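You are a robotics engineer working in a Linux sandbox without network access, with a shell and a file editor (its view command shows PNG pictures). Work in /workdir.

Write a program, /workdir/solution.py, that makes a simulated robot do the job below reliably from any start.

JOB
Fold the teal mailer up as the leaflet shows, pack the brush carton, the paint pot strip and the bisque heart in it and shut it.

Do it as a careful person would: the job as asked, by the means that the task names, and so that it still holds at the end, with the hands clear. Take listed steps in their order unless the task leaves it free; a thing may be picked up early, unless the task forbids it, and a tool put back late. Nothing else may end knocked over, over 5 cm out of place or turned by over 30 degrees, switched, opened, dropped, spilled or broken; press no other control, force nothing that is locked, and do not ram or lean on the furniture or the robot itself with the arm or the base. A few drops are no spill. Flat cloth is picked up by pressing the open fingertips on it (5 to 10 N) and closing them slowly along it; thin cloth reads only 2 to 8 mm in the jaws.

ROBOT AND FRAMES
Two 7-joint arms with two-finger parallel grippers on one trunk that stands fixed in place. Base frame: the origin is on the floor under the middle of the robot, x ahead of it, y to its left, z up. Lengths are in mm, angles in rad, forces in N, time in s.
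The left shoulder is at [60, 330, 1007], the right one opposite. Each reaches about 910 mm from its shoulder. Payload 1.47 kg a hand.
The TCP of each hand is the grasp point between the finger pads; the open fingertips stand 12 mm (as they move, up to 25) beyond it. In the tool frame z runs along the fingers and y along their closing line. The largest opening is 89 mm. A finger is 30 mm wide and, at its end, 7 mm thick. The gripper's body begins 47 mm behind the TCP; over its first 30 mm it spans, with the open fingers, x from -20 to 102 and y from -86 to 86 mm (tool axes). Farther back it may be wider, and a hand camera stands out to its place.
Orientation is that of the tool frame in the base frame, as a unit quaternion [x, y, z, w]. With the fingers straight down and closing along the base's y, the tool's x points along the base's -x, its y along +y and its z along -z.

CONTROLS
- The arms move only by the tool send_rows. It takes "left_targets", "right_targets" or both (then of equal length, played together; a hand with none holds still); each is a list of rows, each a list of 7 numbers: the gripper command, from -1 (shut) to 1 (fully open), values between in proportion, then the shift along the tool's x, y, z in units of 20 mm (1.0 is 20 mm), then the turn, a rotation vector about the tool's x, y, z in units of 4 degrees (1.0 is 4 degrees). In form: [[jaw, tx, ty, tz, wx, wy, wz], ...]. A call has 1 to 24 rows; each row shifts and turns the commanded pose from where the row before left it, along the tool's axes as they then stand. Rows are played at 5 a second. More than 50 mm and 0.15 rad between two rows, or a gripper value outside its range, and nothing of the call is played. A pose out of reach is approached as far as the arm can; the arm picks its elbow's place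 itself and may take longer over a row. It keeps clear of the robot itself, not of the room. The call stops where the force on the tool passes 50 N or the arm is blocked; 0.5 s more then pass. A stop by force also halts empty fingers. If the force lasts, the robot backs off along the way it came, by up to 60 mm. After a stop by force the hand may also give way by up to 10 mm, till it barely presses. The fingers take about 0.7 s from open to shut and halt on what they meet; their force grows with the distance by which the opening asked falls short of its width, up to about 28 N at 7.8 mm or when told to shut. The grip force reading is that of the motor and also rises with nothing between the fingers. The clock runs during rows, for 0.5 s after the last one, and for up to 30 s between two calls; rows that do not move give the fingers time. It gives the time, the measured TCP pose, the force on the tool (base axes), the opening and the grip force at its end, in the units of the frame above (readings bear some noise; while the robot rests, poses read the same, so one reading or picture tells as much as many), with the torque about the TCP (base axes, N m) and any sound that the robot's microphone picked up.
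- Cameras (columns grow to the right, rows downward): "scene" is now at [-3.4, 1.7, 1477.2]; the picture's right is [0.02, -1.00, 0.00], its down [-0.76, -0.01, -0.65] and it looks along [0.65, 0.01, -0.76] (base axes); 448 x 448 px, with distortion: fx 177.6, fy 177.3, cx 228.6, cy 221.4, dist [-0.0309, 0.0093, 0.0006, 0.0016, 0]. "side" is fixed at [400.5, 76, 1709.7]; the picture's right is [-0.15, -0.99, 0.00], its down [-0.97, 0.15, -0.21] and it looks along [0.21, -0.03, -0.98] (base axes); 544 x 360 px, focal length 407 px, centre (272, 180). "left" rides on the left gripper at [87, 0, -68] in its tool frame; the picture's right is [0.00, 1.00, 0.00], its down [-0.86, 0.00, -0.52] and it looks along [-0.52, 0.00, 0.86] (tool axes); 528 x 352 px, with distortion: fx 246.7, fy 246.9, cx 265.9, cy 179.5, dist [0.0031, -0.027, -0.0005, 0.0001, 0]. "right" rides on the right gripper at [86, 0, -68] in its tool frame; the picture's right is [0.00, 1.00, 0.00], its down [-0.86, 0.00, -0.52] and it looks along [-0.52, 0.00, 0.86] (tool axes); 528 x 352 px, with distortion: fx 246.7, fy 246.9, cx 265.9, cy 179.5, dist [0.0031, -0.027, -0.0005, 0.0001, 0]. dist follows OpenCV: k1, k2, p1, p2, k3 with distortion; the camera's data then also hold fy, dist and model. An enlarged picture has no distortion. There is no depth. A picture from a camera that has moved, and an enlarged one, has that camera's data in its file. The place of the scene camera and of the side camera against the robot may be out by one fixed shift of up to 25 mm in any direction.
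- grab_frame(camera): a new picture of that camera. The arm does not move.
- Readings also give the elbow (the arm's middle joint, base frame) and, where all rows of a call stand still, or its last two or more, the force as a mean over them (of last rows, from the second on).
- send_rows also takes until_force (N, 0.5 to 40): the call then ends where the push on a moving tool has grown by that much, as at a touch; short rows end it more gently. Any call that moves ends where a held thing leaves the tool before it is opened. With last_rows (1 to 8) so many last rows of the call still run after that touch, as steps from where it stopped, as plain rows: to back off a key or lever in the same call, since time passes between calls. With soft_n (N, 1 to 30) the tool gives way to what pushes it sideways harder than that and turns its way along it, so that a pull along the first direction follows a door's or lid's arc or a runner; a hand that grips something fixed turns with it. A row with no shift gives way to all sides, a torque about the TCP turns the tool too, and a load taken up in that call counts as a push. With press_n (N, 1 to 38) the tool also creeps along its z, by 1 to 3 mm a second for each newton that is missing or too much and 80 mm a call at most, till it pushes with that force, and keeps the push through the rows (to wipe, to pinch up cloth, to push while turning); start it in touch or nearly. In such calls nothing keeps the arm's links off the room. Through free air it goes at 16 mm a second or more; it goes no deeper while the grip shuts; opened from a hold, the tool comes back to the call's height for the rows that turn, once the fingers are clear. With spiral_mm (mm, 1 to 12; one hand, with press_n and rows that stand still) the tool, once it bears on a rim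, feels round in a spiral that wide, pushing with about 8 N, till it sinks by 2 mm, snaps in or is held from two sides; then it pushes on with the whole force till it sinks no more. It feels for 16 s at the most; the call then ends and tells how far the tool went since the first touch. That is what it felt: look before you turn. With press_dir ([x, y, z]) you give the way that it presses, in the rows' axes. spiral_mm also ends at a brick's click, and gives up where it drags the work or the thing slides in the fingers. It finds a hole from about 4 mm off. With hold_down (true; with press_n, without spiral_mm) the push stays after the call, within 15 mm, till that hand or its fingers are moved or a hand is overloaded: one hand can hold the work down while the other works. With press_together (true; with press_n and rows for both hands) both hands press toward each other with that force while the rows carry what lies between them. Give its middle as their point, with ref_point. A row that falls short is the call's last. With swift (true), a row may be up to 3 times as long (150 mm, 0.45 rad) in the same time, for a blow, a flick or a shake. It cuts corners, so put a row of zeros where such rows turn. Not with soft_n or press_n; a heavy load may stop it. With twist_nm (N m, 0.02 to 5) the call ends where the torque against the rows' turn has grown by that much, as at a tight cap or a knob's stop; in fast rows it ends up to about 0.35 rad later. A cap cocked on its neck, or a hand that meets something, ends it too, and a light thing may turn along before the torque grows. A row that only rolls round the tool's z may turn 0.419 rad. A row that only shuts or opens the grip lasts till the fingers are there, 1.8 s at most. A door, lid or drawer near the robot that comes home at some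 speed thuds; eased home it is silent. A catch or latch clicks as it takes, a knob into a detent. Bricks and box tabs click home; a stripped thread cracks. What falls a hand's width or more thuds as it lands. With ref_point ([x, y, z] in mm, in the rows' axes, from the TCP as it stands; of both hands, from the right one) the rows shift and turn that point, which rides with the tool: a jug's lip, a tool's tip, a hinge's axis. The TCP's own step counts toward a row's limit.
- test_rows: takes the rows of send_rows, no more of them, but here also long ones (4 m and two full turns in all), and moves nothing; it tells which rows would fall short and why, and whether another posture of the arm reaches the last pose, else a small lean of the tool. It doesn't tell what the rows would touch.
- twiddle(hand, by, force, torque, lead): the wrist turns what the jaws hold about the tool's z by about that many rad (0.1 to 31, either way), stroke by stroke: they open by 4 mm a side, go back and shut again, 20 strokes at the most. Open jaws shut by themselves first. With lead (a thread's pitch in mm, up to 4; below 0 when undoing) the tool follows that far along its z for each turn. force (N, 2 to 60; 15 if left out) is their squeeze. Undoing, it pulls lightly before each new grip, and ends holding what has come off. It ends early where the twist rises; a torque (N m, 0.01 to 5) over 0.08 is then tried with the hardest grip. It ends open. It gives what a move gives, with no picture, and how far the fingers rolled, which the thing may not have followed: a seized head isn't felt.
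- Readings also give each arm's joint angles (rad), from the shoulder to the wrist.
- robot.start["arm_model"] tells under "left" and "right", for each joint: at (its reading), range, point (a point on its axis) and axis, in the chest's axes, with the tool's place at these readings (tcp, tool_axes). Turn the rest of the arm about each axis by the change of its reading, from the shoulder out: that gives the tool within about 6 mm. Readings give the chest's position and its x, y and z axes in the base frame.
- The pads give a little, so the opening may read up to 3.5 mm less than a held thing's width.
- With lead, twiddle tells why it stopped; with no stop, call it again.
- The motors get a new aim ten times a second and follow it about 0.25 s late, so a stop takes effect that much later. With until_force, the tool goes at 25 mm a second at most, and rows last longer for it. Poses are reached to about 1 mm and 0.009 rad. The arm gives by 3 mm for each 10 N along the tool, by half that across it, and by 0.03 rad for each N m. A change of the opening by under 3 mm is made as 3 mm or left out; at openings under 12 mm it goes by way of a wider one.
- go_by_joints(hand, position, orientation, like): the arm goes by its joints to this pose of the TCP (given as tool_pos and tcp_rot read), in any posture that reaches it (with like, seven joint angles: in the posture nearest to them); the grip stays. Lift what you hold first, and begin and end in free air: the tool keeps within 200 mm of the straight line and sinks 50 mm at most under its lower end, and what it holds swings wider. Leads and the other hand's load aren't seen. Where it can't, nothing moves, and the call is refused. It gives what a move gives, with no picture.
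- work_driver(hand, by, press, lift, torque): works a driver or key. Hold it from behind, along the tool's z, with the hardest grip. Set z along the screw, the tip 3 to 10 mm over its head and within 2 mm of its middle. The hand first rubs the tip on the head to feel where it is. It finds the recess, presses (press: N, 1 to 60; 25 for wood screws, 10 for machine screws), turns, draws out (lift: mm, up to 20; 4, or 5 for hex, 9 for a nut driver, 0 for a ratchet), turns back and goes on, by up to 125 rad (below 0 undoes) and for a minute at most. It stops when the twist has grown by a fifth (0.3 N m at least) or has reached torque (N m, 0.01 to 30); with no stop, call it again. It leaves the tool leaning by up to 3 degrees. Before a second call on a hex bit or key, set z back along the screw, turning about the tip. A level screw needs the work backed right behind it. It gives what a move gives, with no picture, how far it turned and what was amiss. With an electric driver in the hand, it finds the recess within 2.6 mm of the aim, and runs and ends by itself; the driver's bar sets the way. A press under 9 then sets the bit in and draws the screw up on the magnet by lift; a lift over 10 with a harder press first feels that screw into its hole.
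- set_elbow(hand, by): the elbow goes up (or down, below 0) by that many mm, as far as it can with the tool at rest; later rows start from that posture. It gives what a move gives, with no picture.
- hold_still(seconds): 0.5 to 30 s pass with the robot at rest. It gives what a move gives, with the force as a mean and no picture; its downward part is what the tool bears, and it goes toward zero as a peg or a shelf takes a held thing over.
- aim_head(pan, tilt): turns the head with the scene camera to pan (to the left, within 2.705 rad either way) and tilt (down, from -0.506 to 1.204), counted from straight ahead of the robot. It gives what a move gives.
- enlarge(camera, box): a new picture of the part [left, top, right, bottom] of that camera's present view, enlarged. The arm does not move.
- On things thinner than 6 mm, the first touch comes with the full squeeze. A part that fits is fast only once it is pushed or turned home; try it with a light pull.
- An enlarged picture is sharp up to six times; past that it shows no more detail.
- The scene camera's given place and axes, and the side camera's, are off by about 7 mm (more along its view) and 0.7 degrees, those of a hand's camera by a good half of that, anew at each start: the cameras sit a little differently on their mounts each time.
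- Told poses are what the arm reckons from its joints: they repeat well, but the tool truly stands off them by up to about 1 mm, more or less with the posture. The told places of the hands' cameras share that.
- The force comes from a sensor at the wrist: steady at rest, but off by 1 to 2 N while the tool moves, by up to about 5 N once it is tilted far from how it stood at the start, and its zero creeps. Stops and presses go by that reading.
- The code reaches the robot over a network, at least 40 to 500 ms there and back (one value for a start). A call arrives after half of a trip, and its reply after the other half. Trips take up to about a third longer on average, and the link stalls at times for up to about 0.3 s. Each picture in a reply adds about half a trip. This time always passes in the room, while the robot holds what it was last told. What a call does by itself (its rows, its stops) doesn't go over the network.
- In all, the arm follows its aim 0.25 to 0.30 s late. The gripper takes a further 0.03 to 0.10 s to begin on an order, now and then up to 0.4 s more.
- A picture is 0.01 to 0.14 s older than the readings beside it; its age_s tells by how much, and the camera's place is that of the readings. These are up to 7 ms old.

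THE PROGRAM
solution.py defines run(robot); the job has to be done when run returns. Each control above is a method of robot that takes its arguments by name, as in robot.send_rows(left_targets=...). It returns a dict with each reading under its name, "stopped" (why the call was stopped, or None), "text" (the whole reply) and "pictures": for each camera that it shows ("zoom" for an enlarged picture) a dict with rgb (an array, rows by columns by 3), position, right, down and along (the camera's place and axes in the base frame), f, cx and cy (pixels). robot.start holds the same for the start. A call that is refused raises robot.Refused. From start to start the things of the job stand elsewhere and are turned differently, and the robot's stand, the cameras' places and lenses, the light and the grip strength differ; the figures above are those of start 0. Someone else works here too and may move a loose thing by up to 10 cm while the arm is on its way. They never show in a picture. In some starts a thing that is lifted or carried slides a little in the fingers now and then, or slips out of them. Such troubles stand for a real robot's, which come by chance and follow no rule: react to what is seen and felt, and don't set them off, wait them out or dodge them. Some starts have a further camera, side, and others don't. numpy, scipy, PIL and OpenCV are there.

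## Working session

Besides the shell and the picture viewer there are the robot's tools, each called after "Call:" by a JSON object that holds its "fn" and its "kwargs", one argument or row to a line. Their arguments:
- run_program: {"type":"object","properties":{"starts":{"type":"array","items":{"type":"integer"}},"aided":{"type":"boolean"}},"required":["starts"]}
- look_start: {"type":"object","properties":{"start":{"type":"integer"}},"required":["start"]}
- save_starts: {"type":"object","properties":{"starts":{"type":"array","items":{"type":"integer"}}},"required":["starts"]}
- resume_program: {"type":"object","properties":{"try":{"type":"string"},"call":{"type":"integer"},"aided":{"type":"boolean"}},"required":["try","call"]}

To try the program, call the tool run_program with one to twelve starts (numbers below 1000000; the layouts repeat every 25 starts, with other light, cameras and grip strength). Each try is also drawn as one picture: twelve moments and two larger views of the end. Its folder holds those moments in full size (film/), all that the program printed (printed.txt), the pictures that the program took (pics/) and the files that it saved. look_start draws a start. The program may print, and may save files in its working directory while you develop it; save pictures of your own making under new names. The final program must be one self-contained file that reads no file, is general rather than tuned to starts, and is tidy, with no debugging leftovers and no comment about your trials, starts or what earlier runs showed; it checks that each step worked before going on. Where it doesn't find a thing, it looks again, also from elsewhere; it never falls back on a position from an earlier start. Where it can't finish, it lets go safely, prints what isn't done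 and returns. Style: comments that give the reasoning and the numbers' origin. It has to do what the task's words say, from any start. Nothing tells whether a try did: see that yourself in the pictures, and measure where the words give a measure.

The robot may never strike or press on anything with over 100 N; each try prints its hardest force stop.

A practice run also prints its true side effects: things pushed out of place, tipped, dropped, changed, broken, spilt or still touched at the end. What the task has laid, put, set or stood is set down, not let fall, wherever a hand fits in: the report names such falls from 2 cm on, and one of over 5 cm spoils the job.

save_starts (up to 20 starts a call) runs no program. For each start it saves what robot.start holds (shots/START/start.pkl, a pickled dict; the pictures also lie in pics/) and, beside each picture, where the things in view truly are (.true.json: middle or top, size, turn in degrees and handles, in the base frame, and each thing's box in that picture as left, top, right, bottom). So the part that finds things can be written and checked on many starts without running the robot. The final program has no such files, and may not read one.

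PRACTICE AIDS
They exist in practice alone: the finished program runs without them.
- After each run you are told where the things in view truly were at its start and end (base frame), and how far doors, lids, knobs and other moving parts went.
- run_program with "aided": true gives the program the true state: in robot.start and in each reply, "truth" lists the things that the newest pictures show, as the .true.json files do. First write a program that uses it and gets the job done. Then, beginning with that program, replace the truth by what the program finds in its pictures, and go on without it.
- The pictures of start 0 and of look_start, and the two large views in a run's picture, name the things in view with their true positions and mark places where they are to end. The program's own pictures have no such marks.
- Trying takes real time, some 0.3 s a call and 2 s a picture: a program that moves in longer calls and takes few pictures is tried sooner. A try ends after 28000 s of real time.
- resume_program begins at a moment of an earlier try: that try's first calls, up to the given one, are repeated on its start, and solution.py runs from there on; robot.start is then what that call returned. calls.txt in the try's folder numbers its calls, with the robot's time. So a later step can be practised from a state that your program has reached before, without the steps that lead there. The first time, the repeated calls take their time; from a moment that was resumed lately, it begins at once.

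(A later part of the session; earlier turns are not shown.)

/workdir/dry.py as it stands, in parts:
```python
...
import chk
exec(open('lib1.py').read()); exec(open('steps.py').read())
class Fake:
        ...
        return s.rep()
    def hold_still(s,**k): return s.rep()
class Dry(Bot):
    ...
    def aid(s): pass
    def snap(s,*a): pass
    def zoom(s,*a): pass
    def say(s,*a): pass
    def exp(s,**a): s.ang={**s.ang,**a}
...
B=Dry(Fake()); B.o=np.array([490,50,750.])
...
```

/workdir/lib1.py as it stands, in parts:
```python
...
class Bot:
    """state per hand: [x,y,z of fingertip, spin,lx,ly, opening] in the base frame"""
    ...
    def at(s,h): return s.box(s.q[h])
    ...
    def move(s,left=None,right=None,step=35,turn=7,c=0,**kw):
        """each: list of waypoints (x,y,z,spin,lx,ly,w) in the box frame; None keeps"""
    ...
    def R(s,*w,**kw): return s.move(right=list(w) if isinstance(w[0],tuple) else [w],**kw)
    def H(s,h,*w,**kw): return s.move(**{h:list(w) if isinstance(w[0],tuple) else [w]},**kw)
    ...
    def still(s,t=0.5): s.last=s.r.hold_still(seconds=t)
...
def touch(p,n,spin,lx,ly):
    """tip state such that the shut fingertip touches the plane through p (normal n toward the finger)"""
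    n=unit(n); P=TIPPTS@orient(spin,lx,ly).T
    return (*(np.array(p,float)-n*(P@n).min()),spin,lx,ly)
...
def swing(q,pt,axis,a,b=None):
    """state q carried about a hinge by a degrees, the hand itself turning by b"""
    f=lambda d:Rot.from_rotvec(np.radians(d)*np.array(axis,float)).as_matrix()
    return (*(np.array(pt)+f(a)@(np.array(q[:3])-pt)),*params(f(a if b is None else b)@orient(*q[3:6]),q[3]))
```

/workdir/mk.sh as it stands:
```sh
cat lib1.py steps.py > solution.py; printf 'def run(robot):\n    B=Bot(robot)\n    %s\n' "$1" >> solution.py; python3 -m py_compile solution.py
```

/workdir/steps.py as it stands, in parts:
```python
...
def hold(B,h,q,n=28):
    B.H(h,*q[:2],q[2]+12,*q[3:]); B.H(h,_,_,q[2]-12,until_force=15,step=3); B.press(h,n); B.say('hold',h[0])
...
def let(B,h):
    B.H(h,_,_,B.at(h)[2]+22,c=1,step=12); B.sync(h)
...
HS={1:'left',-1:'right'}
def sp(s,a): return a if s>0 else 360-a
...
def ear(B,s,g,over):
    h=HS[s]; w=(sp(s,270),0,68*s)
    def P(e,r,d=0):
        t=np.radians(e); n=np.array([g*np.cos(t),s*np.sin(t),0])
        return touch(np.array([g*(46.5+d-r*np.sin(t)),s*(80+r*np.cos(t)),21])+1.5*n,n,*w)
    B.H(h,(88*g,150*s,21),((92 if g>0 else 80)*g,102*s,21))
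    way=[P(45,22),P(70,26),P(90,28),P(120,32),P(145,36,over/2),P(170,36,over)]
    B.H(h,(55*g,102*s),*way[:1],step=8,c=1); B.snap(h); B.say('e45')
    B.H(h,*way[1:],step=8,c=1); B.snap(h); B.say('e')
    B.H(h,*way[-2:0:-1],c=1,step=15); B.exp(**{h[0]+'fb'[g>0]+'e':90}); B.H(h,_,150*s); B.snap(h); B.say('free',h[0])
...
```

View /workdir/v/m.png

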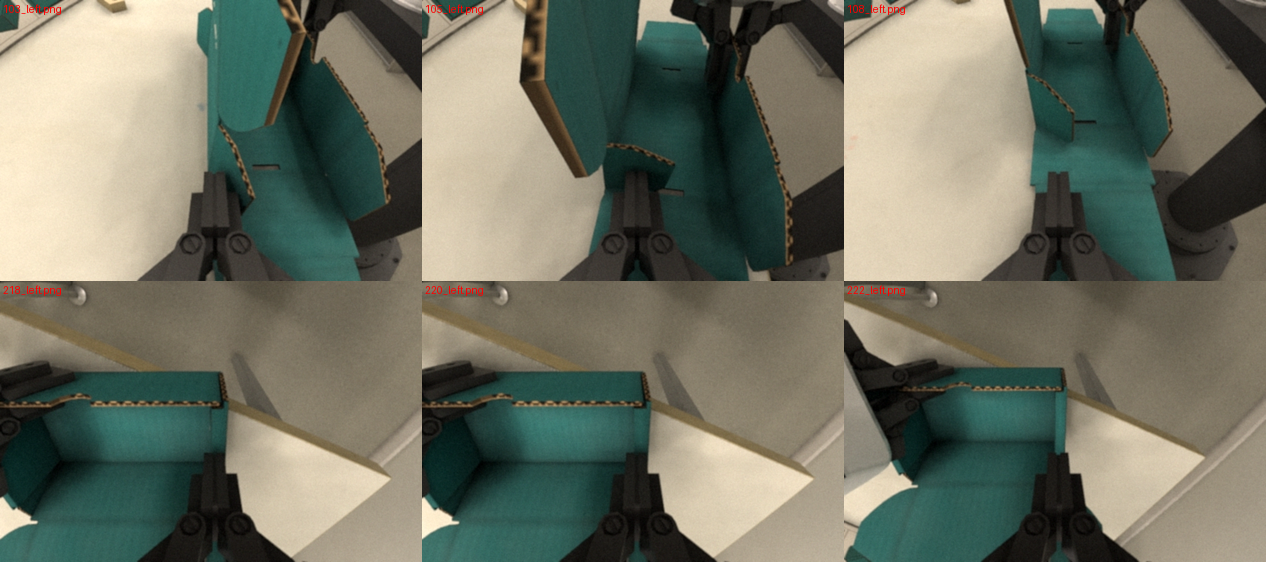

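```bash
cd /workdir
python3 - <<'E'
s=open('steps.py').read()
s=s.replace("way=[P(45,22),P(70,26),P(90,28),P(120,32),P(145,36,over/2),P(170,36,over)]","way=[P(45,24),P(65,28),P(90,23),P(112,22),P(145,32,over/2),P(172,36,over)]")
s+='''class Lid:
    def __init__(L,b,lid):
        L.h=np.array([45.5+57.4*np.cos(np.radians(b)),0,1.5+57.4*np.sin(np.radians(b))]); L.t=90-b-lid
    def __call__(L,q):
        """q: tip state against an upright lid whose middle plane is x=0, with z from the flat blank's X"""
        p=swing((q[0],q[1],q[2]-102.9,*q[3:6]),np.zeros(3),(0,1,0),L.t)
        return (*(np.array(p[:3])+L.h),*p[3:],q[6] if len(q)>6 else 0)
U=129
def clamp(B,L,s):
    h=HS[s]; w=(sp(s,270),0,68*s)
    B.H(h,L((-5,175*s,U+90,sp(s,270),0,50*s,60)),L((-5,140*s,U+25,*w,60)),turn=8); B.H(h,L((-2,50*s,U,*w,60)))
    B.H(h,L((0,50*s,U,*w,0)),step=12,c=1); B.snap(h); B.say(f'clamp w{B.last[h+"_grip_width"]}',h[0])
def unclamp(B,L,s,w=50):
    h=HS[s]; B.H(h,*[_]*6,w,c=1); B.H(h,L((0,140*s,U+25,sp(s,270),0,68*s,w)),c=1,step=20)
def wing(B,L,s):
    h=HS[s]; w=(sp(s,270),0,68*s)
    def P(e,r):
        t=np.radians(e); n=np.array([np.cos(t),s*np.sin(t),0])
        return L(touch(np.array([-r*np.sin(t),s*(72+r*np.cos(t)),U])+1.5*n,n,*w))
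    def J(i,o,y): return L((-(i+o)/2,y*s,U,*w,i-o))
    B.H(h,L((30,145*s,U+12,*w)),L((30,101*s,U+8,*w)),turn=8)
    B.H(h,L((0,101*s,U+8,*w)),P(45,24),step=8,c=1); B.snap(h); B.say('w45')
    B.H(h,P(70,25),P(88,26),step=8,c=1); B.H(h,J(26,-8,80),step=8,c=1); B.snap(h); B.say('w90')
    for q in(J(23,-6,64),J(14,-5,52)):
        for k in range(3):
            if not B.H(h,*q,step=6,c=1)['stopped']: break
    B.H(h,*J(1.5,1.5,50),step=20,c=1); B.snap(h); B.say(f'w w{B.last[h+"_grip_width"]}'); B.exp(**{h[0]+'w':172})
def flap(B,L,s,goal):
    h=HS[s]; w=(sp(s,450),0,15*s)
    def P(e,r):
        t=np.radians(e); n=np.array([np.cos(t),0,np.sin(t)])
        return L(touch(np.array([-r*np.sin(t),10*s,190.3+r*np.cos(t)])+1.5*n,n,*w))
    B.H(h,L((20,150*s,260,sp(s,330),0,35*s)),L((32,10*s,270,*w)),L((32,10*s,220,*w)),turn=8)
    way=[P(e,r) for e,r in((45,26),(70,30),(90,32),(110,32),(130,32)) if e<goal-5]+[P(goal,32)]
    B.H(h,L((5,10*s,220,*w)),way[0],step=8,c=1); B.snap(h); B.say('t45')
    B.H(h,*way[1:],step=8,c=1); B.snap(h); B.say('t')
    B.H(h,*way[-2::-1],step=15,c=1); B.exp(T=0.56*goal); B.H(h,L((-10,10*s,270,*w))); B.snap(h); B.say('free')
def flaps(B,goal):
    th={t['name']:t for t in B.r.grab_frame(camera='side').get('truth',[])}
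    L=Lid(74,-6)
    clamp(B,L,-1); B.L(L((10,190,U+80,270,0,50)),turn=8); wing(B,L,1); unclamp(B,L,-1); wing(B,L,-1); unclamp(B,L,-1,60); B.exp(rw=90)
    flap(B,L,-1,goal); B.R(L((-10,-150,280,-90,0,-20))); unclamp(B,L,1,60); B.exp(lw=90); B.L(L((0,190,U+90,270,0,50))); B.zoom('scene',(30,0,80),130); B.say('flaps')
'''
open('steps.py','w').write(s)
s=open('dry.py').read()
s=s.replace("    def hold_still","    def grab_frame(s,**k): return {}\n    def hold_still")
open('dry.py','w').write(s)
E
python3 dry.py 'B.o=np.array([481,85,750.]);B.yaw=25;B.move(left=(-10,78,110,180,0,0,0),right=(-45.5,-28,17,-90,0,-27,0),c=1);B.exp(B=74,F=90,lw=13,LID=-6,**{a+k:90 for a in "lr" for k in ("o","t","i","fe","be")});B.L(-30,260,150,_,0,25);carry(B,-1,495,165,-5);drop(B,-1);flaps(B,140)'
```

```text
clamp:113 r:body-rw=2 @ [69, -50, 82, 75, 10, -69, 60]
flaps:143 l:reach=-668 @ [110, 190, 151, 280, 16, 51, 0]
wing:123 l:reach=-661 @ [109, 183, 140, 281, 15, 54, 0]
flap:135 r:reach=-778 @ [154, -10, 200, -93, 21, -15, 0]
flap:137 r:reach=-750 @ [132, -10, 155, -93, 21, -15, 0]
flap:138 r:reach=-717 @ [88, -10, 165, -93, 21, -15, 0]
flap:139 r:reach=-720 @ [92, -10, 165, -93, 21, -15, 0]
flap:139 r:reach=-751 @ [115, -10, 215, -93, 21, -15, 0]
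flaps:144 r:reach=-742 @ [115, -24, 216, -93, 21, -16, 0]
flaps:144 l:reach=-665 @ [105, 190, 164, 280, 16, 51, 0]
```

```bash
cd /workdir; python3 - <<'E'
s=open('steps.py').read()
a=s.index("def flaps(B")
s=s[:a]+'''def flaps(B,goal):
    L=Lid(74,-6)
    clamp(B,L,1); B.R(L((10,-190,U+80,90,0,-50)),turn=8); wing(B,L,-1); unclamp(B,L,1); wing(B,L,1); unclamp(B,L,1,60); B.exp(lw=90)
    flap(B,L,1,goal); B.L(L((-40,150,280,450,-L.t,20))); unclamp(B,L,-1,60); B.exp(rw=90); B.R(L((-20,-190,U+90,90,-10,-50))); B.zoom('scene',(30,0,80),130); B.say('flaps')
'''
s=s.replace("w=(sp(s,450),0,15*s)\n    def P(e,r):\n        t=np.radians(e); n=np.array([np.cos(t),0,np.sin(t)])","w=(sp(s,450),-L.t-5,15*s)\n    def P(e,r):\n        t=np.radians(e); n=np.array([np.cos(t),0,np.sin(t)])")
s=s.replace("B.H(h,L((20,150*s,260,sp(s,330),0,35*s)),L((32,10*s,270,*w)),L((32,10*s,220,*w)),turn=8)","B.H(h,L((0,170*s,260,sp(s,330),-L.t,30*s)),L((42,10*s,280,*w)),L((42,10*s,220,*w)),turn=8)")
open('steps.py','w').write(s)
E
python3 dry.py 'B.o=np.array([481,85,750.]);B.yaw=25;B.move(left=(-10,78,110,180,0,0,0),right=(-45.5,-28,17,-90,0,-27,0),c=1);B.exp(B=74,F=90,lw=13,LID=-6,**{a+k:90 for a in "lr" for k in ("o","t","i","fe","be")});B.L(-30,260,150,_,0,25);carry(B,-1,490,130,-8);drop(B,-1);flaps(B,140)'
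```

```text
clamp:113 l:reach=-654 @ [100, 175, 166, 280, 16, 51, 60]
clamp:113 l:body-lw=3 @ [69, 50, 82, 285, 10, 69, 60]
```

```bash
cd /workdir; python3 - <<'E'
s=open('steps.py').read()
s=s.replace("U=129","U=140")
a=s.index("    flap(B,L,1,goal); B.L(")
s=s[:a]+'''    flap(B,L,1,goal); B.L(L((-40,170,280,450,-L.t,20))); B.zoom('scene',(30,0,80),130); B.say('flaps')
def crease(B):
    q=(1.5*-1,-50,U,90,0,-68,0)
    B.R(*[Lid(*a)(q) for a in((90,-4),(91,10),(91,25),(91,40))],step=8,turn=4,c=1); B.snap('right'); B.say('lid40','r')
    B.R(*[Lid(*a)(q) for a in((90,30),(86,22))],step=10,c=1); unclamp(B,Lid(86,22),-1,30); B.exp(rw=90,B=86,LID=22); B.R(-10,-200,170); B.zoom('scene',(30,0,80),130); B.say('free','r'); B.aid()
'''
open('steps.py','w').write(s)
E
python3 dry.py 'B.o=np.array([481,85,750.]);B.yaw=25;B.move(left=(-10,78,110,180,0,0,0),right=(-45.5,-28,17,-90,0,-27,0),c=1);B.exp(B=74,F=90,lw=13,LID=-6,**{a+k:90 for a in "lr" for k in ("o","t","i","fe","be")});B.L(-30,260,150,_,0,25);carry(B,-1,490,130,-8);drop(B,-1);flaps(B,130);crease(B)
from lib1 import *
chk.show("right",[Lid(91,40)((-1.5,-50,U,90,0,-68,6))],{**B.ang,"B":91,"LID":40,"rw":175},lim=8)'
bash mk.sh 'B.aid(); B.L(-30,260,150,_,0,25);carry(B,-1,490,130,-8);drop(B,-1);B.snap("right");B.aid();flaps(B,130);crease(B)'
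```

```text
clamp:113 l:reach=-659 @ [104, 175, 176, 280, 16, 51, 60]
[19, -50, 86, 118, -19, -71, 6] reach 424 pad-LID:-0 pad-rw:0 back-LID:7 back-rw:7 
```

Call:
{"fn": "resume_program", "kwargs": {
  "try": "runs/030_start12",
  "call": 188,
  "aided": true
}}

```text
start 12: the program ran to its end; ended at 384 s after 55 calls; force stops 0; side effects: none; picture: runs/031_start12/film.png
truly, at the start (base frame, mm): teal mailer middle [577.0, 56.0, 751.0], turned -93.0 degrees; brush carton middle [738.0, -177.0, 758.0], turned 134.0 degrees; teal mailer inside top [581.0, 56.0, 753.0], turned -93.0 degrees; paint pot strip middle [717.0, 236.0, 758.0], turned -71.0 degrees; bisque heart middle [645.0, -281.0, 758.0], turned 4.0 degrees; teal mailer left front ear middle [511.0, 159.0, 751.0], turned to -0.0 degrees (shut 90.0, open 0.0); teal mailer front wall middle [504.0, 60.0, 751.0], turned to 0.0 degrees (shut 90.0, open 0.0); teal mailer right front ear middle [499.0, -39.0, 751.0], turned to -0.0 degrees (shut 90.0, open 0.0); teal mailer right inner wall middle [568.0, -119.0, 751.0], turned to -0.0 degrees (shut 90.0, open 0.0); teal mailer left outer wall middle [584.0, 168.0, 751.0], turned to -0.0 degrees (shut 90.0, open 0.0); teal mailer left wall top middle [585.0, 200.0, 751.0], turned to -0.0 degrees (shut 90.0, open 0.0); teal mailer right wall top middle [569.0, -88.0, 751.0], turned to -0.0 degrees (shut 90.0, open 0.0); teal mailer left inner wall middle [587.0, 231.0, 751.0], turned to -0.0 degrees (shut 90.0, open 0.0); teal mailer right outer wall middle [571.0, -56.0, 751.0], turned to -0.0 degrees (shut 90.0, open 0.0); drying fan plug middle [515.0, -422.0, 865.0], turned 0.0 degrees; teal mailer left back ear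 middle [655.0, 151.0, 751.0], turned to 0.0 degrees (shut 90.0, open 0.0)
truly, at the end (base frame, mm): teal mailer middle [484.0, 121.0, 751.0], turned -105.0 degrees; brush carton middle [738.0, -177.0, 758.0], turned 134.0 degrees; teal mailer inside top [488.0, 120.0, 753.0], turned -105.0 degrees; paint pot strip middle [717.0, 236.0, 758.0], turned -71.0 degrees; bisque heart middle [645.0, -281.0, 758.0], turned 4.0 degrees; teal mailer right lid wing middle [502.0, 47.0, 847.0], turned to 103.6 degrees (shut 90.0, open 0.0); teal mailer right wall top middle [463.0, 43.0, 809.0], turned to 85.8 degrees (shut 90.0, open 0.0); teal mailer right outer wall middle [462.0, 40.0, 780.0], turned to 89.5 degrees (shut 90.0, open 0.0); teal mailer right back ear middle [496.0, 35.0, 783.0], turned to 89.2 degrees (shut 90.0, open 0.0); teal mailer right inner wall middle [464.0, 47.0, 781.0], turned to 93.5 degrees (shut 90.0, open 0.0); teal mailer right front ear middle [438.0, 50.0, 778.0], turned to 89.4 degrees (shut 90.0, open 0.0); teal mailer left lid wing middle [537.0, 181.0, 847.0], turned to 89.8 degrees (shut 90.0, open 0.0); teal mailer tuck flap middle [511.0, 114.0, 903.0], turned to 60.0 degrees (shut 90.0, open 0.0); teal mailer lid middle [538.0, 106.0, 850.0], turned to 23.6 degrees (shut 90.0, open 0.0); teal mailer left wall top middle [505.0, 198.0, 809.0], turned to 89.6 degrees (shut 90.0, open 0.0); teal mailer left back ear middle [538.0, 190.0, 783.0], turned to 89.2 degrees (shut 90.0, open 0.0)
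truly, parts that move: teal mailer left front ear turns from 90 (shut) to 0 (open) degrees: -0 at the start, -4.3 to 162.3 on the way, 89.3 at the end; teal mailer front wall turns from 90 (shut) to 0 (open) degrees: 0 at the start, 0 to 92.2 on the way, 90.1 at the end; teal mailer right front ear turns from 90 (shut) to 0 (open) degrees: -0 at the start, -4.3 to 165.2 on the way, 89.4 at the end; teal mailer right inner wall turns from 90 (shut) to 0 (open) degrees: -0 at the start, -0 to 109.3 on the way, 93.5 at the end; teal mailer left outer wall turns from 90 (shut) to 0 (open) degrees: -0 at the start, -0 to 90.4 on the way, 89.5 at the end; teal mailer left wall top turns from 90 (shut) to 0 (open) degrees: -0 at the start, -0 to 96.6 on the way, 89.6 at the end; teal mailer right wall top turns from 90 (shut) to 0 (open) degrees: -0 at the start, -0.1 to 90 on the way, 85.8 at the end; teal mailer left inner wall turns from 90 (shut) to 0 (open) degrees: -0 at the start, -0 to 108.6 on the way, 89.7 at the end
carried r(-45.6 -29.0 17.6) F(0.7 0.9 2.2) M[489, 130, 752] -8 t1 F=90 B=70 lfe=89 rfe=89 rbe=89 lo=90 ro=90 lt=90 rt=86 li=90 ri=94
clamp w3.2 l(75.2 49.1 91.7) F(0.5 0.4 0.5) M[483, 124, 752] -9 t0 B=70 LID=-2 T=-1 lfe=89 lbe=89 lo=90 lt=90 rt=86 li=90 lw=1
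w45 l(73.3 49.0 91.5) F(-2.5 1.3 1.3) r(68.7 -98.1 95.1) F(3.2 -2.3 0.7) M[478, 127, 752] -12 t1 B=70 LID=-3 T=-1 lbe=89 rbe=89 lo=90 lt=90 rt=86 li=90 lw=4 rw=23
w90 l(75.5 50.4 91.8) F(0.9 2.1 1.4) r(65.8 -80.6 95.6) F(-0.1 -1.6 0.8) M[483, 125, 752] -9 t0 LID=-2 T=-1 lbe=89 rbe=89 ro=90 lt=90 rt=86 li=90 ri=94 lw=2 rw=99
w w7.6 l(75.9 50.1 91.5) F(2.5 1.5 0.9) r(73.4 -49.7 90.3) F(-1.9 -2.1 2.0) M[483, 124, 752] -8 t1 B=70 LID=-2 T=-1 lbe=89 rbe=89 ro=90 lt=90 rt=86 ri=94 lw=1 rw=172
w45 l(67.0 96.5 95.5) F(2.3 1.0 0.8) r(73.3 -49.3 90.2) F(-1.4 -0.9 0.8) M[484, 124, 752] -8 t0 B=70 LID=-3 T=-1 lbe=89 rbe=89 ro=90 lt=90 rt=86 ri=94 lw=34 rw=172
w90 l(66.7 80.0 95.4) F(-0.3 1.5 0.4) r(75.0 -50.1 90.7) F(1.6 -1.9 0.4) M[485, 124, 752] -9 t0 B=70 LID=-4 T=-1 lbe=89 rbe=89 lo=90 lt=90 rt=86 ri=94 lw=78 rw=172
w w5.2 l(74.8 52.4 92.0) F(1.4 4.5 0.2) r(73.3 -50.3 90.8) F(-0.4 -4.5 1.3) M[483, 124, 752] -8 t0 B=70 LID=-3 T=-1 lbe=89 rbe=89 ro=90 lt=90 rt=86 ri=94 lw=172 rw=172
t45 l(98.8 11.3 165.4) F(6.0 1.1 -2.0) r(70.4 -46.8 92.2) F(-4.1 -0.9 3.2) M[482, 127, 753] -7 t1 F=90 B=70 LID=-2 T=32 rfe=89 rbe=89 ro=90 rt=86 ri=94 lw=90 rw=172
t l(63.1 9.6 137.0) F(2.1 -0.3 4.3) r(72.4 -48.2 89.7) F(-1.1 1.3 0.2) M[481, 125, 753] -8 t2 B=70 LID=-1 T=119 rfe=89 rbe=89 ro=90 lt=90 rt=86 ri=94 lw=90 rw=172
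free l(114.8 11.0 214.7) F(0.3 0.2 0.4) r(74.1 -49.3 90.5) F(1.1 0.3 0.7) M[485, 125, 752] -9 t0 F=90 B=70 LID=-3 T=60 rfe=89 rbe=89 ro=90 rt=86 ri=94 lw=90 rw=172
flaps l(90.4 169.5 236.3) F(0.3 0.0 0.4) r(74.1 -49.3 90.5) F(1.2 -0.0 0.6) M[485, 125, 752] -9 t0 F=90 B=70 LID=-4 T=60 rfe=89 rbe=89 ro=90 rt=86 ri=94 lw=90 rw=172
lid40 r(19.6 -49.4 85.3) F(0.6 -0.2 1.4) M[472, 127, 752] -9 t0 F=90 B=74 LID=55 T=60 rfe=89 rbe=89 ro=90 rt=86 ri=94 lw=90 rw=172
free r(-10.3 -199.5 169.6) F(0.9 -0.1 0.2) M[484, 121, 751] -15 t0 LID=24 T=60 rfe=89 lbe=89 rbe=89 ro=90 lt=90 rt=86 ri=94 lw=90 rw=104
```

```bash
cd /workdir; tail -1 runs/031_start12/calls.txt
cat >> steps.py <<'E'
def shut(B):
    wl=(180,0,25); wr=(-90,-48,-10)
    def hinge(b): return np.array([45.5+57.4*np.cos(np.radians(b)),0,1.5+57.4*np.sin(np.radians(b))])
    def d(a): t=np.radians(a); return np.array([-np.cos(t),0,np.sin(t)]),np.array([np.sin(t),0,np.cos(t)])
    def PL(phi,b=90,r=52):
        u,n=d(phi); return touch(hinge(b)+r*u+1.5*n+[0,30,0],n,*wl)
    def PF(phi,f,b=90,r=32):
        u,n=d(phi-f); return touch(hinge(b)+87.4*d(phi)[0]+r*u+1.5*n+[0,-20,0],n,*wr)
    def rep(t): B.snap('right'); B.say(t); B.zoom('scene',(0,0,60),110)
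    B.move(left=[(100,170,200,*wl,0),(105,30,190),(105,30,115)],right=[(-80,-130,130,-30,-30,-20,0),(-85,-20,75,*wr),touch((-49,-20,42),(-1,0,0),*wr)],turn=8)
    B.L(PL(84,76),PL(72,84),PL(58),PL(46),step=6,c=1); rep('46'); B.exp(B=90,LID=44,T=60)
    B.R((-95,_,60),(-92,_,120),(-62,_,135))
    B.R(PF(46,62),PF(46,80),step=6,c=1); rep('f80')
    B.move(left=[PL(42),PL(37)],right=[PF(42,98),PF(37,114)],step=6,c=1); rep('f114')
    B.L(PL(28),PL(18),step=4,c=1); rep('18')
    B.R((-75,_,90),touch((-55,-20,45),(-1,0,0),*wr),touch((-48,-20,45),(-1,0,0),*wr),c=1); rep('blk')
    B.L(PL(8),PL(0),step=4,c=1); rep('0')
    B.L(-20,20,62,c=1,step=8); B.L(_,_,50,until_force=6,step=2); rep('press')
    B.L(_,_,120,step=10,c=1); rep('off'); B.R(-90,_,70,c=1); B.still(10); rep('free')
E
python3 dry.py 'B.o=np.array([484,121,750.]);B.yaw=-15;B.move(left=(90,170,236,450,0,20,0),right=(-10,-200,170,118,-10,-68,30),c=1);B.exp(B=74,F=90,lw=90,rw=100,LID=24,T=60,**{a+k:90 for a in "lr" for k in ("o","t","i","fe","be")});shut(B)'
bash mk.sh 'B.aid(); shut(B)'
```

```text
243 383.9 s enlarge
shut:157 r:pad-F=2 r:back-F=4 @ [-55, -20, 42, -90, -48, -10, 0]
```

Call:
{"fn": "resume_program", "kwargs": {
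  "try": "runs/031_start12",
  "call": 243,
  "aided": true
}}

```text
start 12: the program ran to its end; ended at 403 s after 8 calls; force stops 0; side effects: kit box front is still touched; kit box lid is still touched; picture: runs/032_start12/film.png
truly, at the start (base frame, mm): teal mailer middle [577.0, 56.0, 751.0], turned -93.0 degrees; brush carton middle [738.0, -177.0, 758.0], turned 134.0 degrees; teal mailer inside top [581.0, 56.0, 753.0], turned -93.0 degrees; paint pot strip middle [717.0, 236.0, 758.0], turned -71.0 degrees; bisque heart middle [645.0, -281.0, 758.0], turned 4.0 degrees; teal mailer left front ear middle [511.0, 159.0, 751.0], turned to -0.0 degrees (shut 90.0, open 0.0); teal mailer front wall middle [504.0, 60.0, 751.0], turned to 0.0 degrees (shut 90.0, open 0.0); teal mailer right front ear middle [499.0, -39.0, 751.0], turned to -0.0 degrees (shut 90.0, open 0.0); teal mailer right inner wall middle [568.0, -119.0, 751.0], turned to -0.0 degrees (shut 90.0, open 0.0); teal mailer left outer wall middle [584.0, 168.0, 751.0], turned to -0.0 degrees (shut 90.0, open 0.0); teal mailer left wall top middle [585.0, 200.0, 751.0], turned to -0.0 degrees (shut 90.0, open 0.0); teal mailer right wall top middle [569.0, -88.0, 751.0], turned to -0.0 degrees (shut 90.0, open 0.0); teal mailer left inner wall middle [587.0, 231.0, 751.0], turned to -0.0 degrees (shut 90.0, open 0.0); teal mailer right outer wall middle [571.0, -56.0, 751.0], turned to -0.0 degrees (shut 90.0, open 0.0); drying fan plug middle [515.0, -422.0, 865.0], turned 0.0 degrees; teal mailer left back ear middle [655.0, 151.0, 751.0], turned to 0.0 degrees (shut 90.0, open 0.0)
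truly, at the end (base frame, mm): teal mailer middle [450.0, 127.0, 752.0], turned -89.0 degrees; brush carton middle [738.0, -177.0, 758.0], turned 134.0 degrees; teal mailer inside top [454.0, 127.0, 754.0], turned -89.0 degrees; paint pot strip middle [717.0, 236.0, 758.0], turned -71.0 degrees; bisque heart middle [645.0, -281.0, 758.0], turned 4.0 degrees; teal mailer lid middle [497.0, 128.0, 851.0], turned to 31.2 degrees (shut 90.0, open 0.0); teal mailer front wall middle [404.0, 126.0, 779.0], turned to 90.2 degrees (shut 90.0, open 0.0); teal mailer tuck flap middle [460.0, 127.0, 899.0], turned to 59.9 degrees (shut 90.0, open 0.0); teal mailer left lid wing middle [476.0, 200.0, 845.0], turned to 89.8 degrees (shut 90.0, open 0.0); teal mailer right front ear middle [425.0, 46.0, 778.0], turned to 89.4 degrees (shut 90.0, open 0.0); teal mailer right wall top middle [449.0, 47.0, 809.0], turned to 85.7 degrees (shut 90.0, open 0.0); teal mailer right inner wall middle [450.0, 50.0, 782.0], turned to 93.5 degrees (shut 90.0, open 0.0); teal mailer back wall middle [502.0, 128.0, 781.0], turned to 73.6 degrees (shut 90.0, open 0.0); teal mailer right outer wall middle [450.0, 43.0, 781.0], turned to 89.5 degrees (shut 90.0, open 0.0); teal mailer right lid wing middle [479.0, 60.0, 845.0], turned to 103.4 degrees (shut 90.0, open 0.0); teal mailer left wall top middle [446.0, 207.0, 809.0], turned to 89.6 degrees (shut 90.0, open 0.0)
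truly, parts that move: teal mailer left front ear turns from 90 (shut) to 0 (open) degrees: -0 at the start, -0 to -0 on the way, -0 at the end; teal mailer front wall turns from 90 (shut) to 0 (open) degrees: 0 at the start, 0 to 90.2 on the way, 90.2 at the end; teal mailer right front ear turns from 90 (shut) to 0 (open) degrees: -0 at the start, -0 to 89.4 on the way, 89.4 at the end; teal mailer right inner wall turns from 90 (shut) to 0 (open) degrees: -0 at the start, -0 to 93.5 on the way, 93.5 at the end; teal mailer left outer wall turns from 90 (shut) to 0 (open) degrees: -0 at the start, -0 to 89.5 on the way, 89.5 at the end; teal mailer left wall top turns from 90 (shut) to 0 (open) degrees: -0 at the start, -0 to 89.6 on the way, 89.6 at the end; teal mailer right wall top turns from 90 (shut) to 0 (open) degrees: -0 at the start, -0 to 85.8 on the way, 85.7 at the end; teal mailer left inner wall turns from 90 (shut) to 0 (open) degrees: -0 at the start, -0 to 89.7 on the way, 89.7 at the end
SHORT left 24.7 [-0.801, 1.126, 1.487, 1.672, -0.742, 1.239, -2.667] [282.9, 485.0, 1129.0] []
SHORT right 21.1 [2.276, 0.993, -1.183, 2.218, 0.257, 0.262, 2.92] [-68.8, -103.1, 1150.9] []
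46 l(20.9 30.0 106.8) F(1.9 1.0 2.0) r(-65.8 -28.2 58.3) F(-0.8 -0.5 1.4) M[460, 127, 752] -2 t1 F=90 B=74 LID=44 T=60 rfe=89 ro=90 lt=90 rt=86 ri=94 lw=90 rw=103
SHORT right 77.7 [2.311, 0.997, -1.194, 2.225, 0.26, 0.278, 2.934] [-77.1, -108.0, 1150.0] ["right hand out of reach, approached as far as the arm can: row 1 (row 1: the arm would meet the robot's body; short by 18.0 mm and 0.0 rad)"]
```

```bash
cd /workdir
python3 - <<'E'
s=open('steps.py').read()
s=s.replace("def PL(phi,b=90,r=52)","def PL(phi,b=74,r=52)").replace("def PF(phi,f,b=90,r=32)","def PF(phi,f,b=74,r=32)").replace("PL(84,76),PL(72,84),PL(58)","PL(84),PL(72),PL(58)").replace("B.exp(B=90,LID=44,T=60)","B.exp(LID=60,T=60)")
s=s.replace("B.R((-95,_,60),(-92,_,120),(-62,_,135))\n    B.R(PF(46,62),PF(46,80),step=6,c=1); rep('f80')\n    B.move(left=[PL(42),PL(37)],right=[PF(42,98),PF(37,114)],step=6,c=1); rep('f114')","B.R((-85,_,60),(-80,_,120),(-48,_,135))\n    B.R(PF(46,62),PF(46,75),step=6,c=1); rep('f75')\n    B.move(left=[PL(41),PL(35)],right=[PF(41,85),PF(35,95,r=30)],step=6,c=1); rep('f95')")
s=s.replace("B.L(PL(28),PL(18),step=4,c=1); rep('18')","B.L(PL(26),PL(17),step=4,c=1); rep('17')")
open('steps.py','w').write(s)
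E
cat > body.py <<'E'
def run(robot):
    B=Bot(robot); B.aid()
    B.R((-90,-130,130,180,-10,-20,0),(-80,0,100,180,-10,0,70),(-75,0,25),turn=8); B.R(-62,0,25,c=1,step=10)
    q=B.at('right'); B.o=np.array([590,110,750.]); B.yaw=-10; B.R(*q,step=10,turn=2,c=1); B.R((-85,_,30),(-100,-100,120,_,_,_,0)); B.snap('right'); B.aid(); B.say('pushed')
    shut(B)
E
cat lib1.py steps.py body.py > solution.py
python3 dry.py 'B.o=np.array([484,121,750.]);B.yaw=-15;B.move(left=(90,170,236,450,0,20,0),right=(-10,-200,170,118,-10,-68,30),c=1);B.exp(B=74,F=90,lw=90,rw=100,LID=24,T=60,**{a+k:90 for a in "lr" for k in ("o","t","i","fe","be")})
exec("\n".join(l[4:] for l in open("body.py").read().split("\n")[2:]))'
```

```text
shut:157 l:reach=-682 r:pad-F=2 r:back-F=4 @ [100, 170, 200, 180, 0, 25, 0]
shut:158 l:reach=-645 @ [102, 30, 115, 180, 0, 25, 0]
```

Call:
{"fn": "resume_program", "kwargs": {
  "try": "runs/031_start12",
  "call": 243,
  "aided": true
}}

```text
start 12: the program ran to its end; ended at 440 s after 39 calls; force stops 0; side effects: none; picture: runs/033_start12/film.png
truly, at the start (base frame, mm): teal mailer middle [577.0, 56.0, 751.0], turned -93.0 degrees; brush carton middle [738.0, -177.0, 758.0], turned 134.0 degrees; teal mailer inside top [581.0, 56.0, 753.0], turned -93.0 degrees; paint pot strip middle [717.0, 236.0, 758.0], turned -71.0 degrees; bisque heart middle [645.0, -281.0, 758.0], turned 4.0 degrees; teal mailer left front ear middle [511.0, 159.0, 751.0], turned to -0.0 degrees (shut 90.0, open 0.0); teal mailer front wall middle [504.0, 60.0, 751.0], turned to 0.0 degrees (shut 90.0, open 0.0); teal mailer right front ear middle [499.0, -39.0, 751.0], turned to -0.0 degrees (shut 90.0, open 0.0); teal mailer right inner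 wall middle [568.0, -119.0, 751.0], turned to -0.0 degrees (shut 90.0, open 0.0); teal mailer left outer wall middle [584.0, 168.0, 751.0], turned to -0.0 degrees (shut 90.0, open 0.0); teal mailer left wall top middle [585.0, 200.0, 751.0], turned to -0.0 degrees (shut 90.0, open 0.0); teal mailer right wall top middle [569.0, -88.0, 751.0], turned to -0.0 degrees (shut 90.0, open 0.0); teal mailer left inner wall middle [587.0, 231.0, 751.0], turned to -0.0 degrees (shut 90.0, open 0.0); teal mailer right outer wall middle [571.0, -56.0, 751.0], turned to -0.0 degrees (shut 90.0, open 0.0); drying fan plug middle [515.0, -422.0, 865.0], turned 0.0 degrees; teal mailer left back ear middle [655.0, 151.0, 751.0], turned to 0.0 degrees (shut 90.0, open 0.0)
truly, at the end (base frame, mm): teal mailer middle [511.0, 98.0, 751.0], turned -77.0 degrees; brush carton middle [738.0, -177.0, 758.0], turned 134.0 degrees; paint pot strip middle [717.0, 236.0, 758.0], turned -71.0 degrees; bisque heart middle [645.0, -281.0, 758.0], turned 4.0 degrees; teal mailer lid middle [564.0, 110.0, 850.0], turned to 25.6 degrees (shut 90.0, open 0.0); teal mailer front wall middle [467.0, 88.0, 780.0], turned to 91.3 degrees (shut 90.0, open 0.0); teal mailer tuck flap middle [534.0, 104.0, 903.0], turned to 56.2 degrees (shut 90.0, open 0.0); teal mailer left lid wing middle [528.0, 176.0, 846.0], turned to 89.7 degrees (shut 90.0, open 0.0); teal mailer left wall top middle [493.0, 177.0, 809.0], turned to 88.7 degrees (shut 90.0, open 0.0); teal mailer left inner wall middle [494.0, 173.0, 781.0], turned to 90.6 degrees (shut 90.0, open 0.0); teal mailer left outer wall middle [492.0, 180.0, 780.0], turned to 89.5 degrees (shut 90.0, open 0.0); teal mailer right wall top middle [529.0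, 20.0, 809.0], turned to 85.7 degrees (shut 90.0, open 0.0); teal mailer right lid wing middle [559.0, 40.0, 846.0], turned to 103.2 degrees (shut 90.0, open 0.0); teal mailer back wall middle [563.0, 110.0, 779.0], turned to 73.9 degrees (shut 90.0, open 0.0); teal mailer right inner wall middle [528.0, 24.0, 781.0], turned to 93.5 degrees (shut 90.0, open 0.0); teal mailer right front ear middle [504.0, 15.0, 778.0], turned to 89.4 degrees (shut 90.0, open 0.0)
truly, parts that move: teal mailer left front ear turns from 90 (shut) to 0 (open) degrees: -0 at the start, -0 to 89.3 on the way, 89.3 at the end; teal mailer front wall turns from 90 (shut) to 0 (open) degrees: 0 at the start, 0 to 91.4 on the way, 91.3 at the end; teal mailer right front ear turns from 90 (shut) to 0 (open) degrees: -0 at the start, -0 to 89.4 on the way, 89.4 at the end; teal mailer right inner wall turns from 90 (shut) to 0 (open) degrees: -0 at the start, -0 to 93.5 on the way, 93.5 at the end; teal mailer left outer wall turns from 90 (shut) to 0 (open) degrees: -0 at the start, -0 to 89.5 on the way, 89.5 at the end; teal mailer left wall top turns from 90 (shut) to 0 (open) degrees: -0 at the start, -0 to 89.6 on the way, 88.7 at the end; teal mailer right wall top turns from 90 (shut) to 0 (open) degrees: -0 at the start, -0 to 85.8 on the way, 85.7 at the end; teal mailer left inner wall turns from 90 (shut) to 0 (open) degrees: -0 at the start, -0 to 90.6 on the way, 90.6 at the end
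pushed l(-18.2 178.7 236.0) F(0.3 0.2 0.3) r(-100.1 -96.6 119.5) F(0.8 0.7 0.7) M[589, 106, 751] -10 t0 F=90 B=74 LID=24 T=60 rfe=89 rbe=89 ro=90 rt=86 ri=94 lw=90 rw=103
46 l(36.8 30.1 105.6) F(2.4 1.7 1.8) r(-54.9 -21.6 42.0) F(-1.4 -0.5 0.5) M[583, 107, 752] -3 t1 F=90 B=74 LID=49 T=60 rfe=89 lbe=89 ro=90 lt=90 rt=86 ri=94 lw=90
f75 l(35.7 29.9 104.4) F(0.4 0.5 0.5) r(-29.5 -19.7 109.2) F(0.4 0.5 0.4) M[560, 105, 751] 2 t0 F=90 B=74 LID=26 T=60 rfe=89 lbe=89 lt=90 rt=86 ri=94 lw=90 rw=103
f95 l(27.0 29.9 97.2) F(0.5 0.3 0.6) r(-29.0 -19.3 82.5) F(0.2 0.7 0.6) M[551, 104, 751] 4 t0 F=90 B=74 LID=26 T=60 rfe=89 ro=90 lt=90 rt=86 ri=94 lw=90 rw=103
17 l(15.0 29.7 80.1) F(0.3 0.2 0.6) r(-28.8 -19.6 82.7) F(0.0 0.5 0.5) M[537, 101, 752] 9 t0 F=90 B=74 LID=24 T=60 lbe=89 ro=90 lt=90 rt=86 ri=94 lw=90 rw=103
blk l(15.4 29.7 81.1) F(0.4 0.5 0.6) r(-53.3 -20.0 44.7) F(0.4 0.9 0.4) M[537, 101, 751] 9 t0 F=90 B=74 LID=24 T=60 rfe=89 lo=90 ro=90 lt=90 rt=86 li=90 ri=94 lw=90
0 l(10.4 30.2 61.7) F(0.3 0.8 1.4) r(-53.4 -20.1 44.9) F(0.0 0.9 0.3) M[532, 100, 751] 10 t0 F=90 B=74 LID=25 rfe=89 lbe=89 ro=90 lt=90 rt=86 li=90 ri=94 lw=90 rw=103
SHORT left 8.2 [-0.894, 1.192, 1.401, 1.869, -0.881, 1.03, -2.555] [272.9, 511.8, 1106.9] []
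press l(-13.4 25.2 62.4) F(1.8 0.6 0.6) r(-57.4 -18.9 47.0) F(-0.9 -0.2 2.5) M[510, 98, 751] 13 t0 F=91 B=74 LID=28 rfe=89 lbe=89 ro=90 lt=89 rt=86 li=90 ri=94 lw=90 rw=103
off l(-13.6 25.2 120.3) F(0.4 0.4 0.5) r(-57.3 -18.9 46.9) F(-0.2 1.1 3.2) M[511, 98, 751] 13 t0 F=91 B=74 LID=26 T=56 rfe=89 ro=90 lt=89 rt=86 li=90 ri=94 lw=90 rw=103
free l(-13.7 25.0 120.0) F(0.3 0.4 0.4) r(-93.1 -18.8 71.1) F(0.2 0.8 0.9) M[511, 98, 751] 13 t0 F=91 B=74 LID=26 T=56 rfe=89 lo=90 lt=89 rt=86 li=91 ri=94 lw=90 rw=103
```

```bash
cd /workdir
python3 - <<'E'
s=open('steps.py').read()
a=s.index("def shut(B")
s=s[:a]+'''def shut(B,b=74,fs=(60,80,98,95,90)):
    H=np.array([45.5+57.4*np.cos(np.radians(b)),1.5+57.4*np.sin(np.radians(b))])
    def d(a): t=np.radians(a); return np.array([-np.cos(t),np.sin(t)]),np.array([np.sin(t),np.cos(t)])
    def O(phi,r=61): u,n=d(phi); return H+r*u+1.5*n
    def I(phi,f,r): u,n=d(phi-f); return H+87.4*d(phi)[0]+r*u+1.5*n
    def V(o,i): c=(o+i)/2; e=o-i; return (c[0],5,c[1],450,np.degrees(np.arctan2(-e[1],e[0])),0,np.hypot(*e))
    def W(o,l,w): return V(o,o+w*d(l)[0])
    def rep(t): B.snap('right'); B.say(t)
    def go(*q):
        for k in range(3):
            if not B.L(*q,step=5,turn=4,c=1)['stopped']: break
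    q=(5,-93.5,66,-90,0,-8)
    B.move(left=[(40,150,230,450,0,10,85),(H[0]-22,5,220,450,10,0,85)],right=[(0,-150,130,-90,0,-20,0),(5,-105,100,-90,0,-8)],turn=8); hold(B,'right',q,25)
    B.L(*W(O(84)+[16,0],10,85)); B.snap('left'); B.say('over')
    go(W(O(84),10,85),W(O(68),14,85),W(O(52),18,85)); rep('52')
    for phi,f,r in zip((52,45,36,28,19),fs,(28,26,24,22,19)): go(V(O(phi),I(phi,f,r))); rep(f'{phi},{f}')
    go(W(O(17),10,55)); rep('17'); go(W(O(8),10,55),W(O(-1),10,55)); rep('0')
    B.L(_,_,45,until_force=5,step=2); rep('press')
    B.L(_,_,120,step=8,c=1); rep('off'); let(B,'right'); B.R(_,-130,130); B.still(10); B.L(0,200,150); B.zoom('scene',(0,0,50),110); B.say('free')
'''
open('steps.py','w').write(s)
E
python3 dry.py 'B.o=np.array([484,121,750.]);B.yaw=-15;B.move(left=(90,170,236,450,0,20,0),right=(-10,-200,170,118,-10,-68,30),c=1);B.exp(B=74,F=90,lw=90,rw=100,LID=24,T=60,**{a+k:90 for a in "lr" for k in ("o","t","i","fe","be")});shut(B)
chk.show("right",[(5,-93.5,61.5,-90,0,-8,0)]*3,[{**B.ang,"LID":l,"rw":90} for l in (24,60,100)],lim=8)'
bash mk.sh 'B.aid(); shut(B)'
```

```text
shut:166 l:pad-T=-1 l:back-T=-1 @ [-25, 21, 122, 450, 10, 0, 55]
[5, -94, 62, -90, 0, -8, 0] reach 529 pad-ro:4 pad-rt:3 pad-ri:5 
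[5, -94, 62, -90, 0, -8, 0] reach 529 pad-ro:4 pad-rt:3 pad-ri:5 pad-rw:5 
[5, -94, 62, -90, 0, -8, 0] reach 529 pad-LID:7 pad-ro:4 pad-rt:3 pad-ri:5 pad-rw:5 
```

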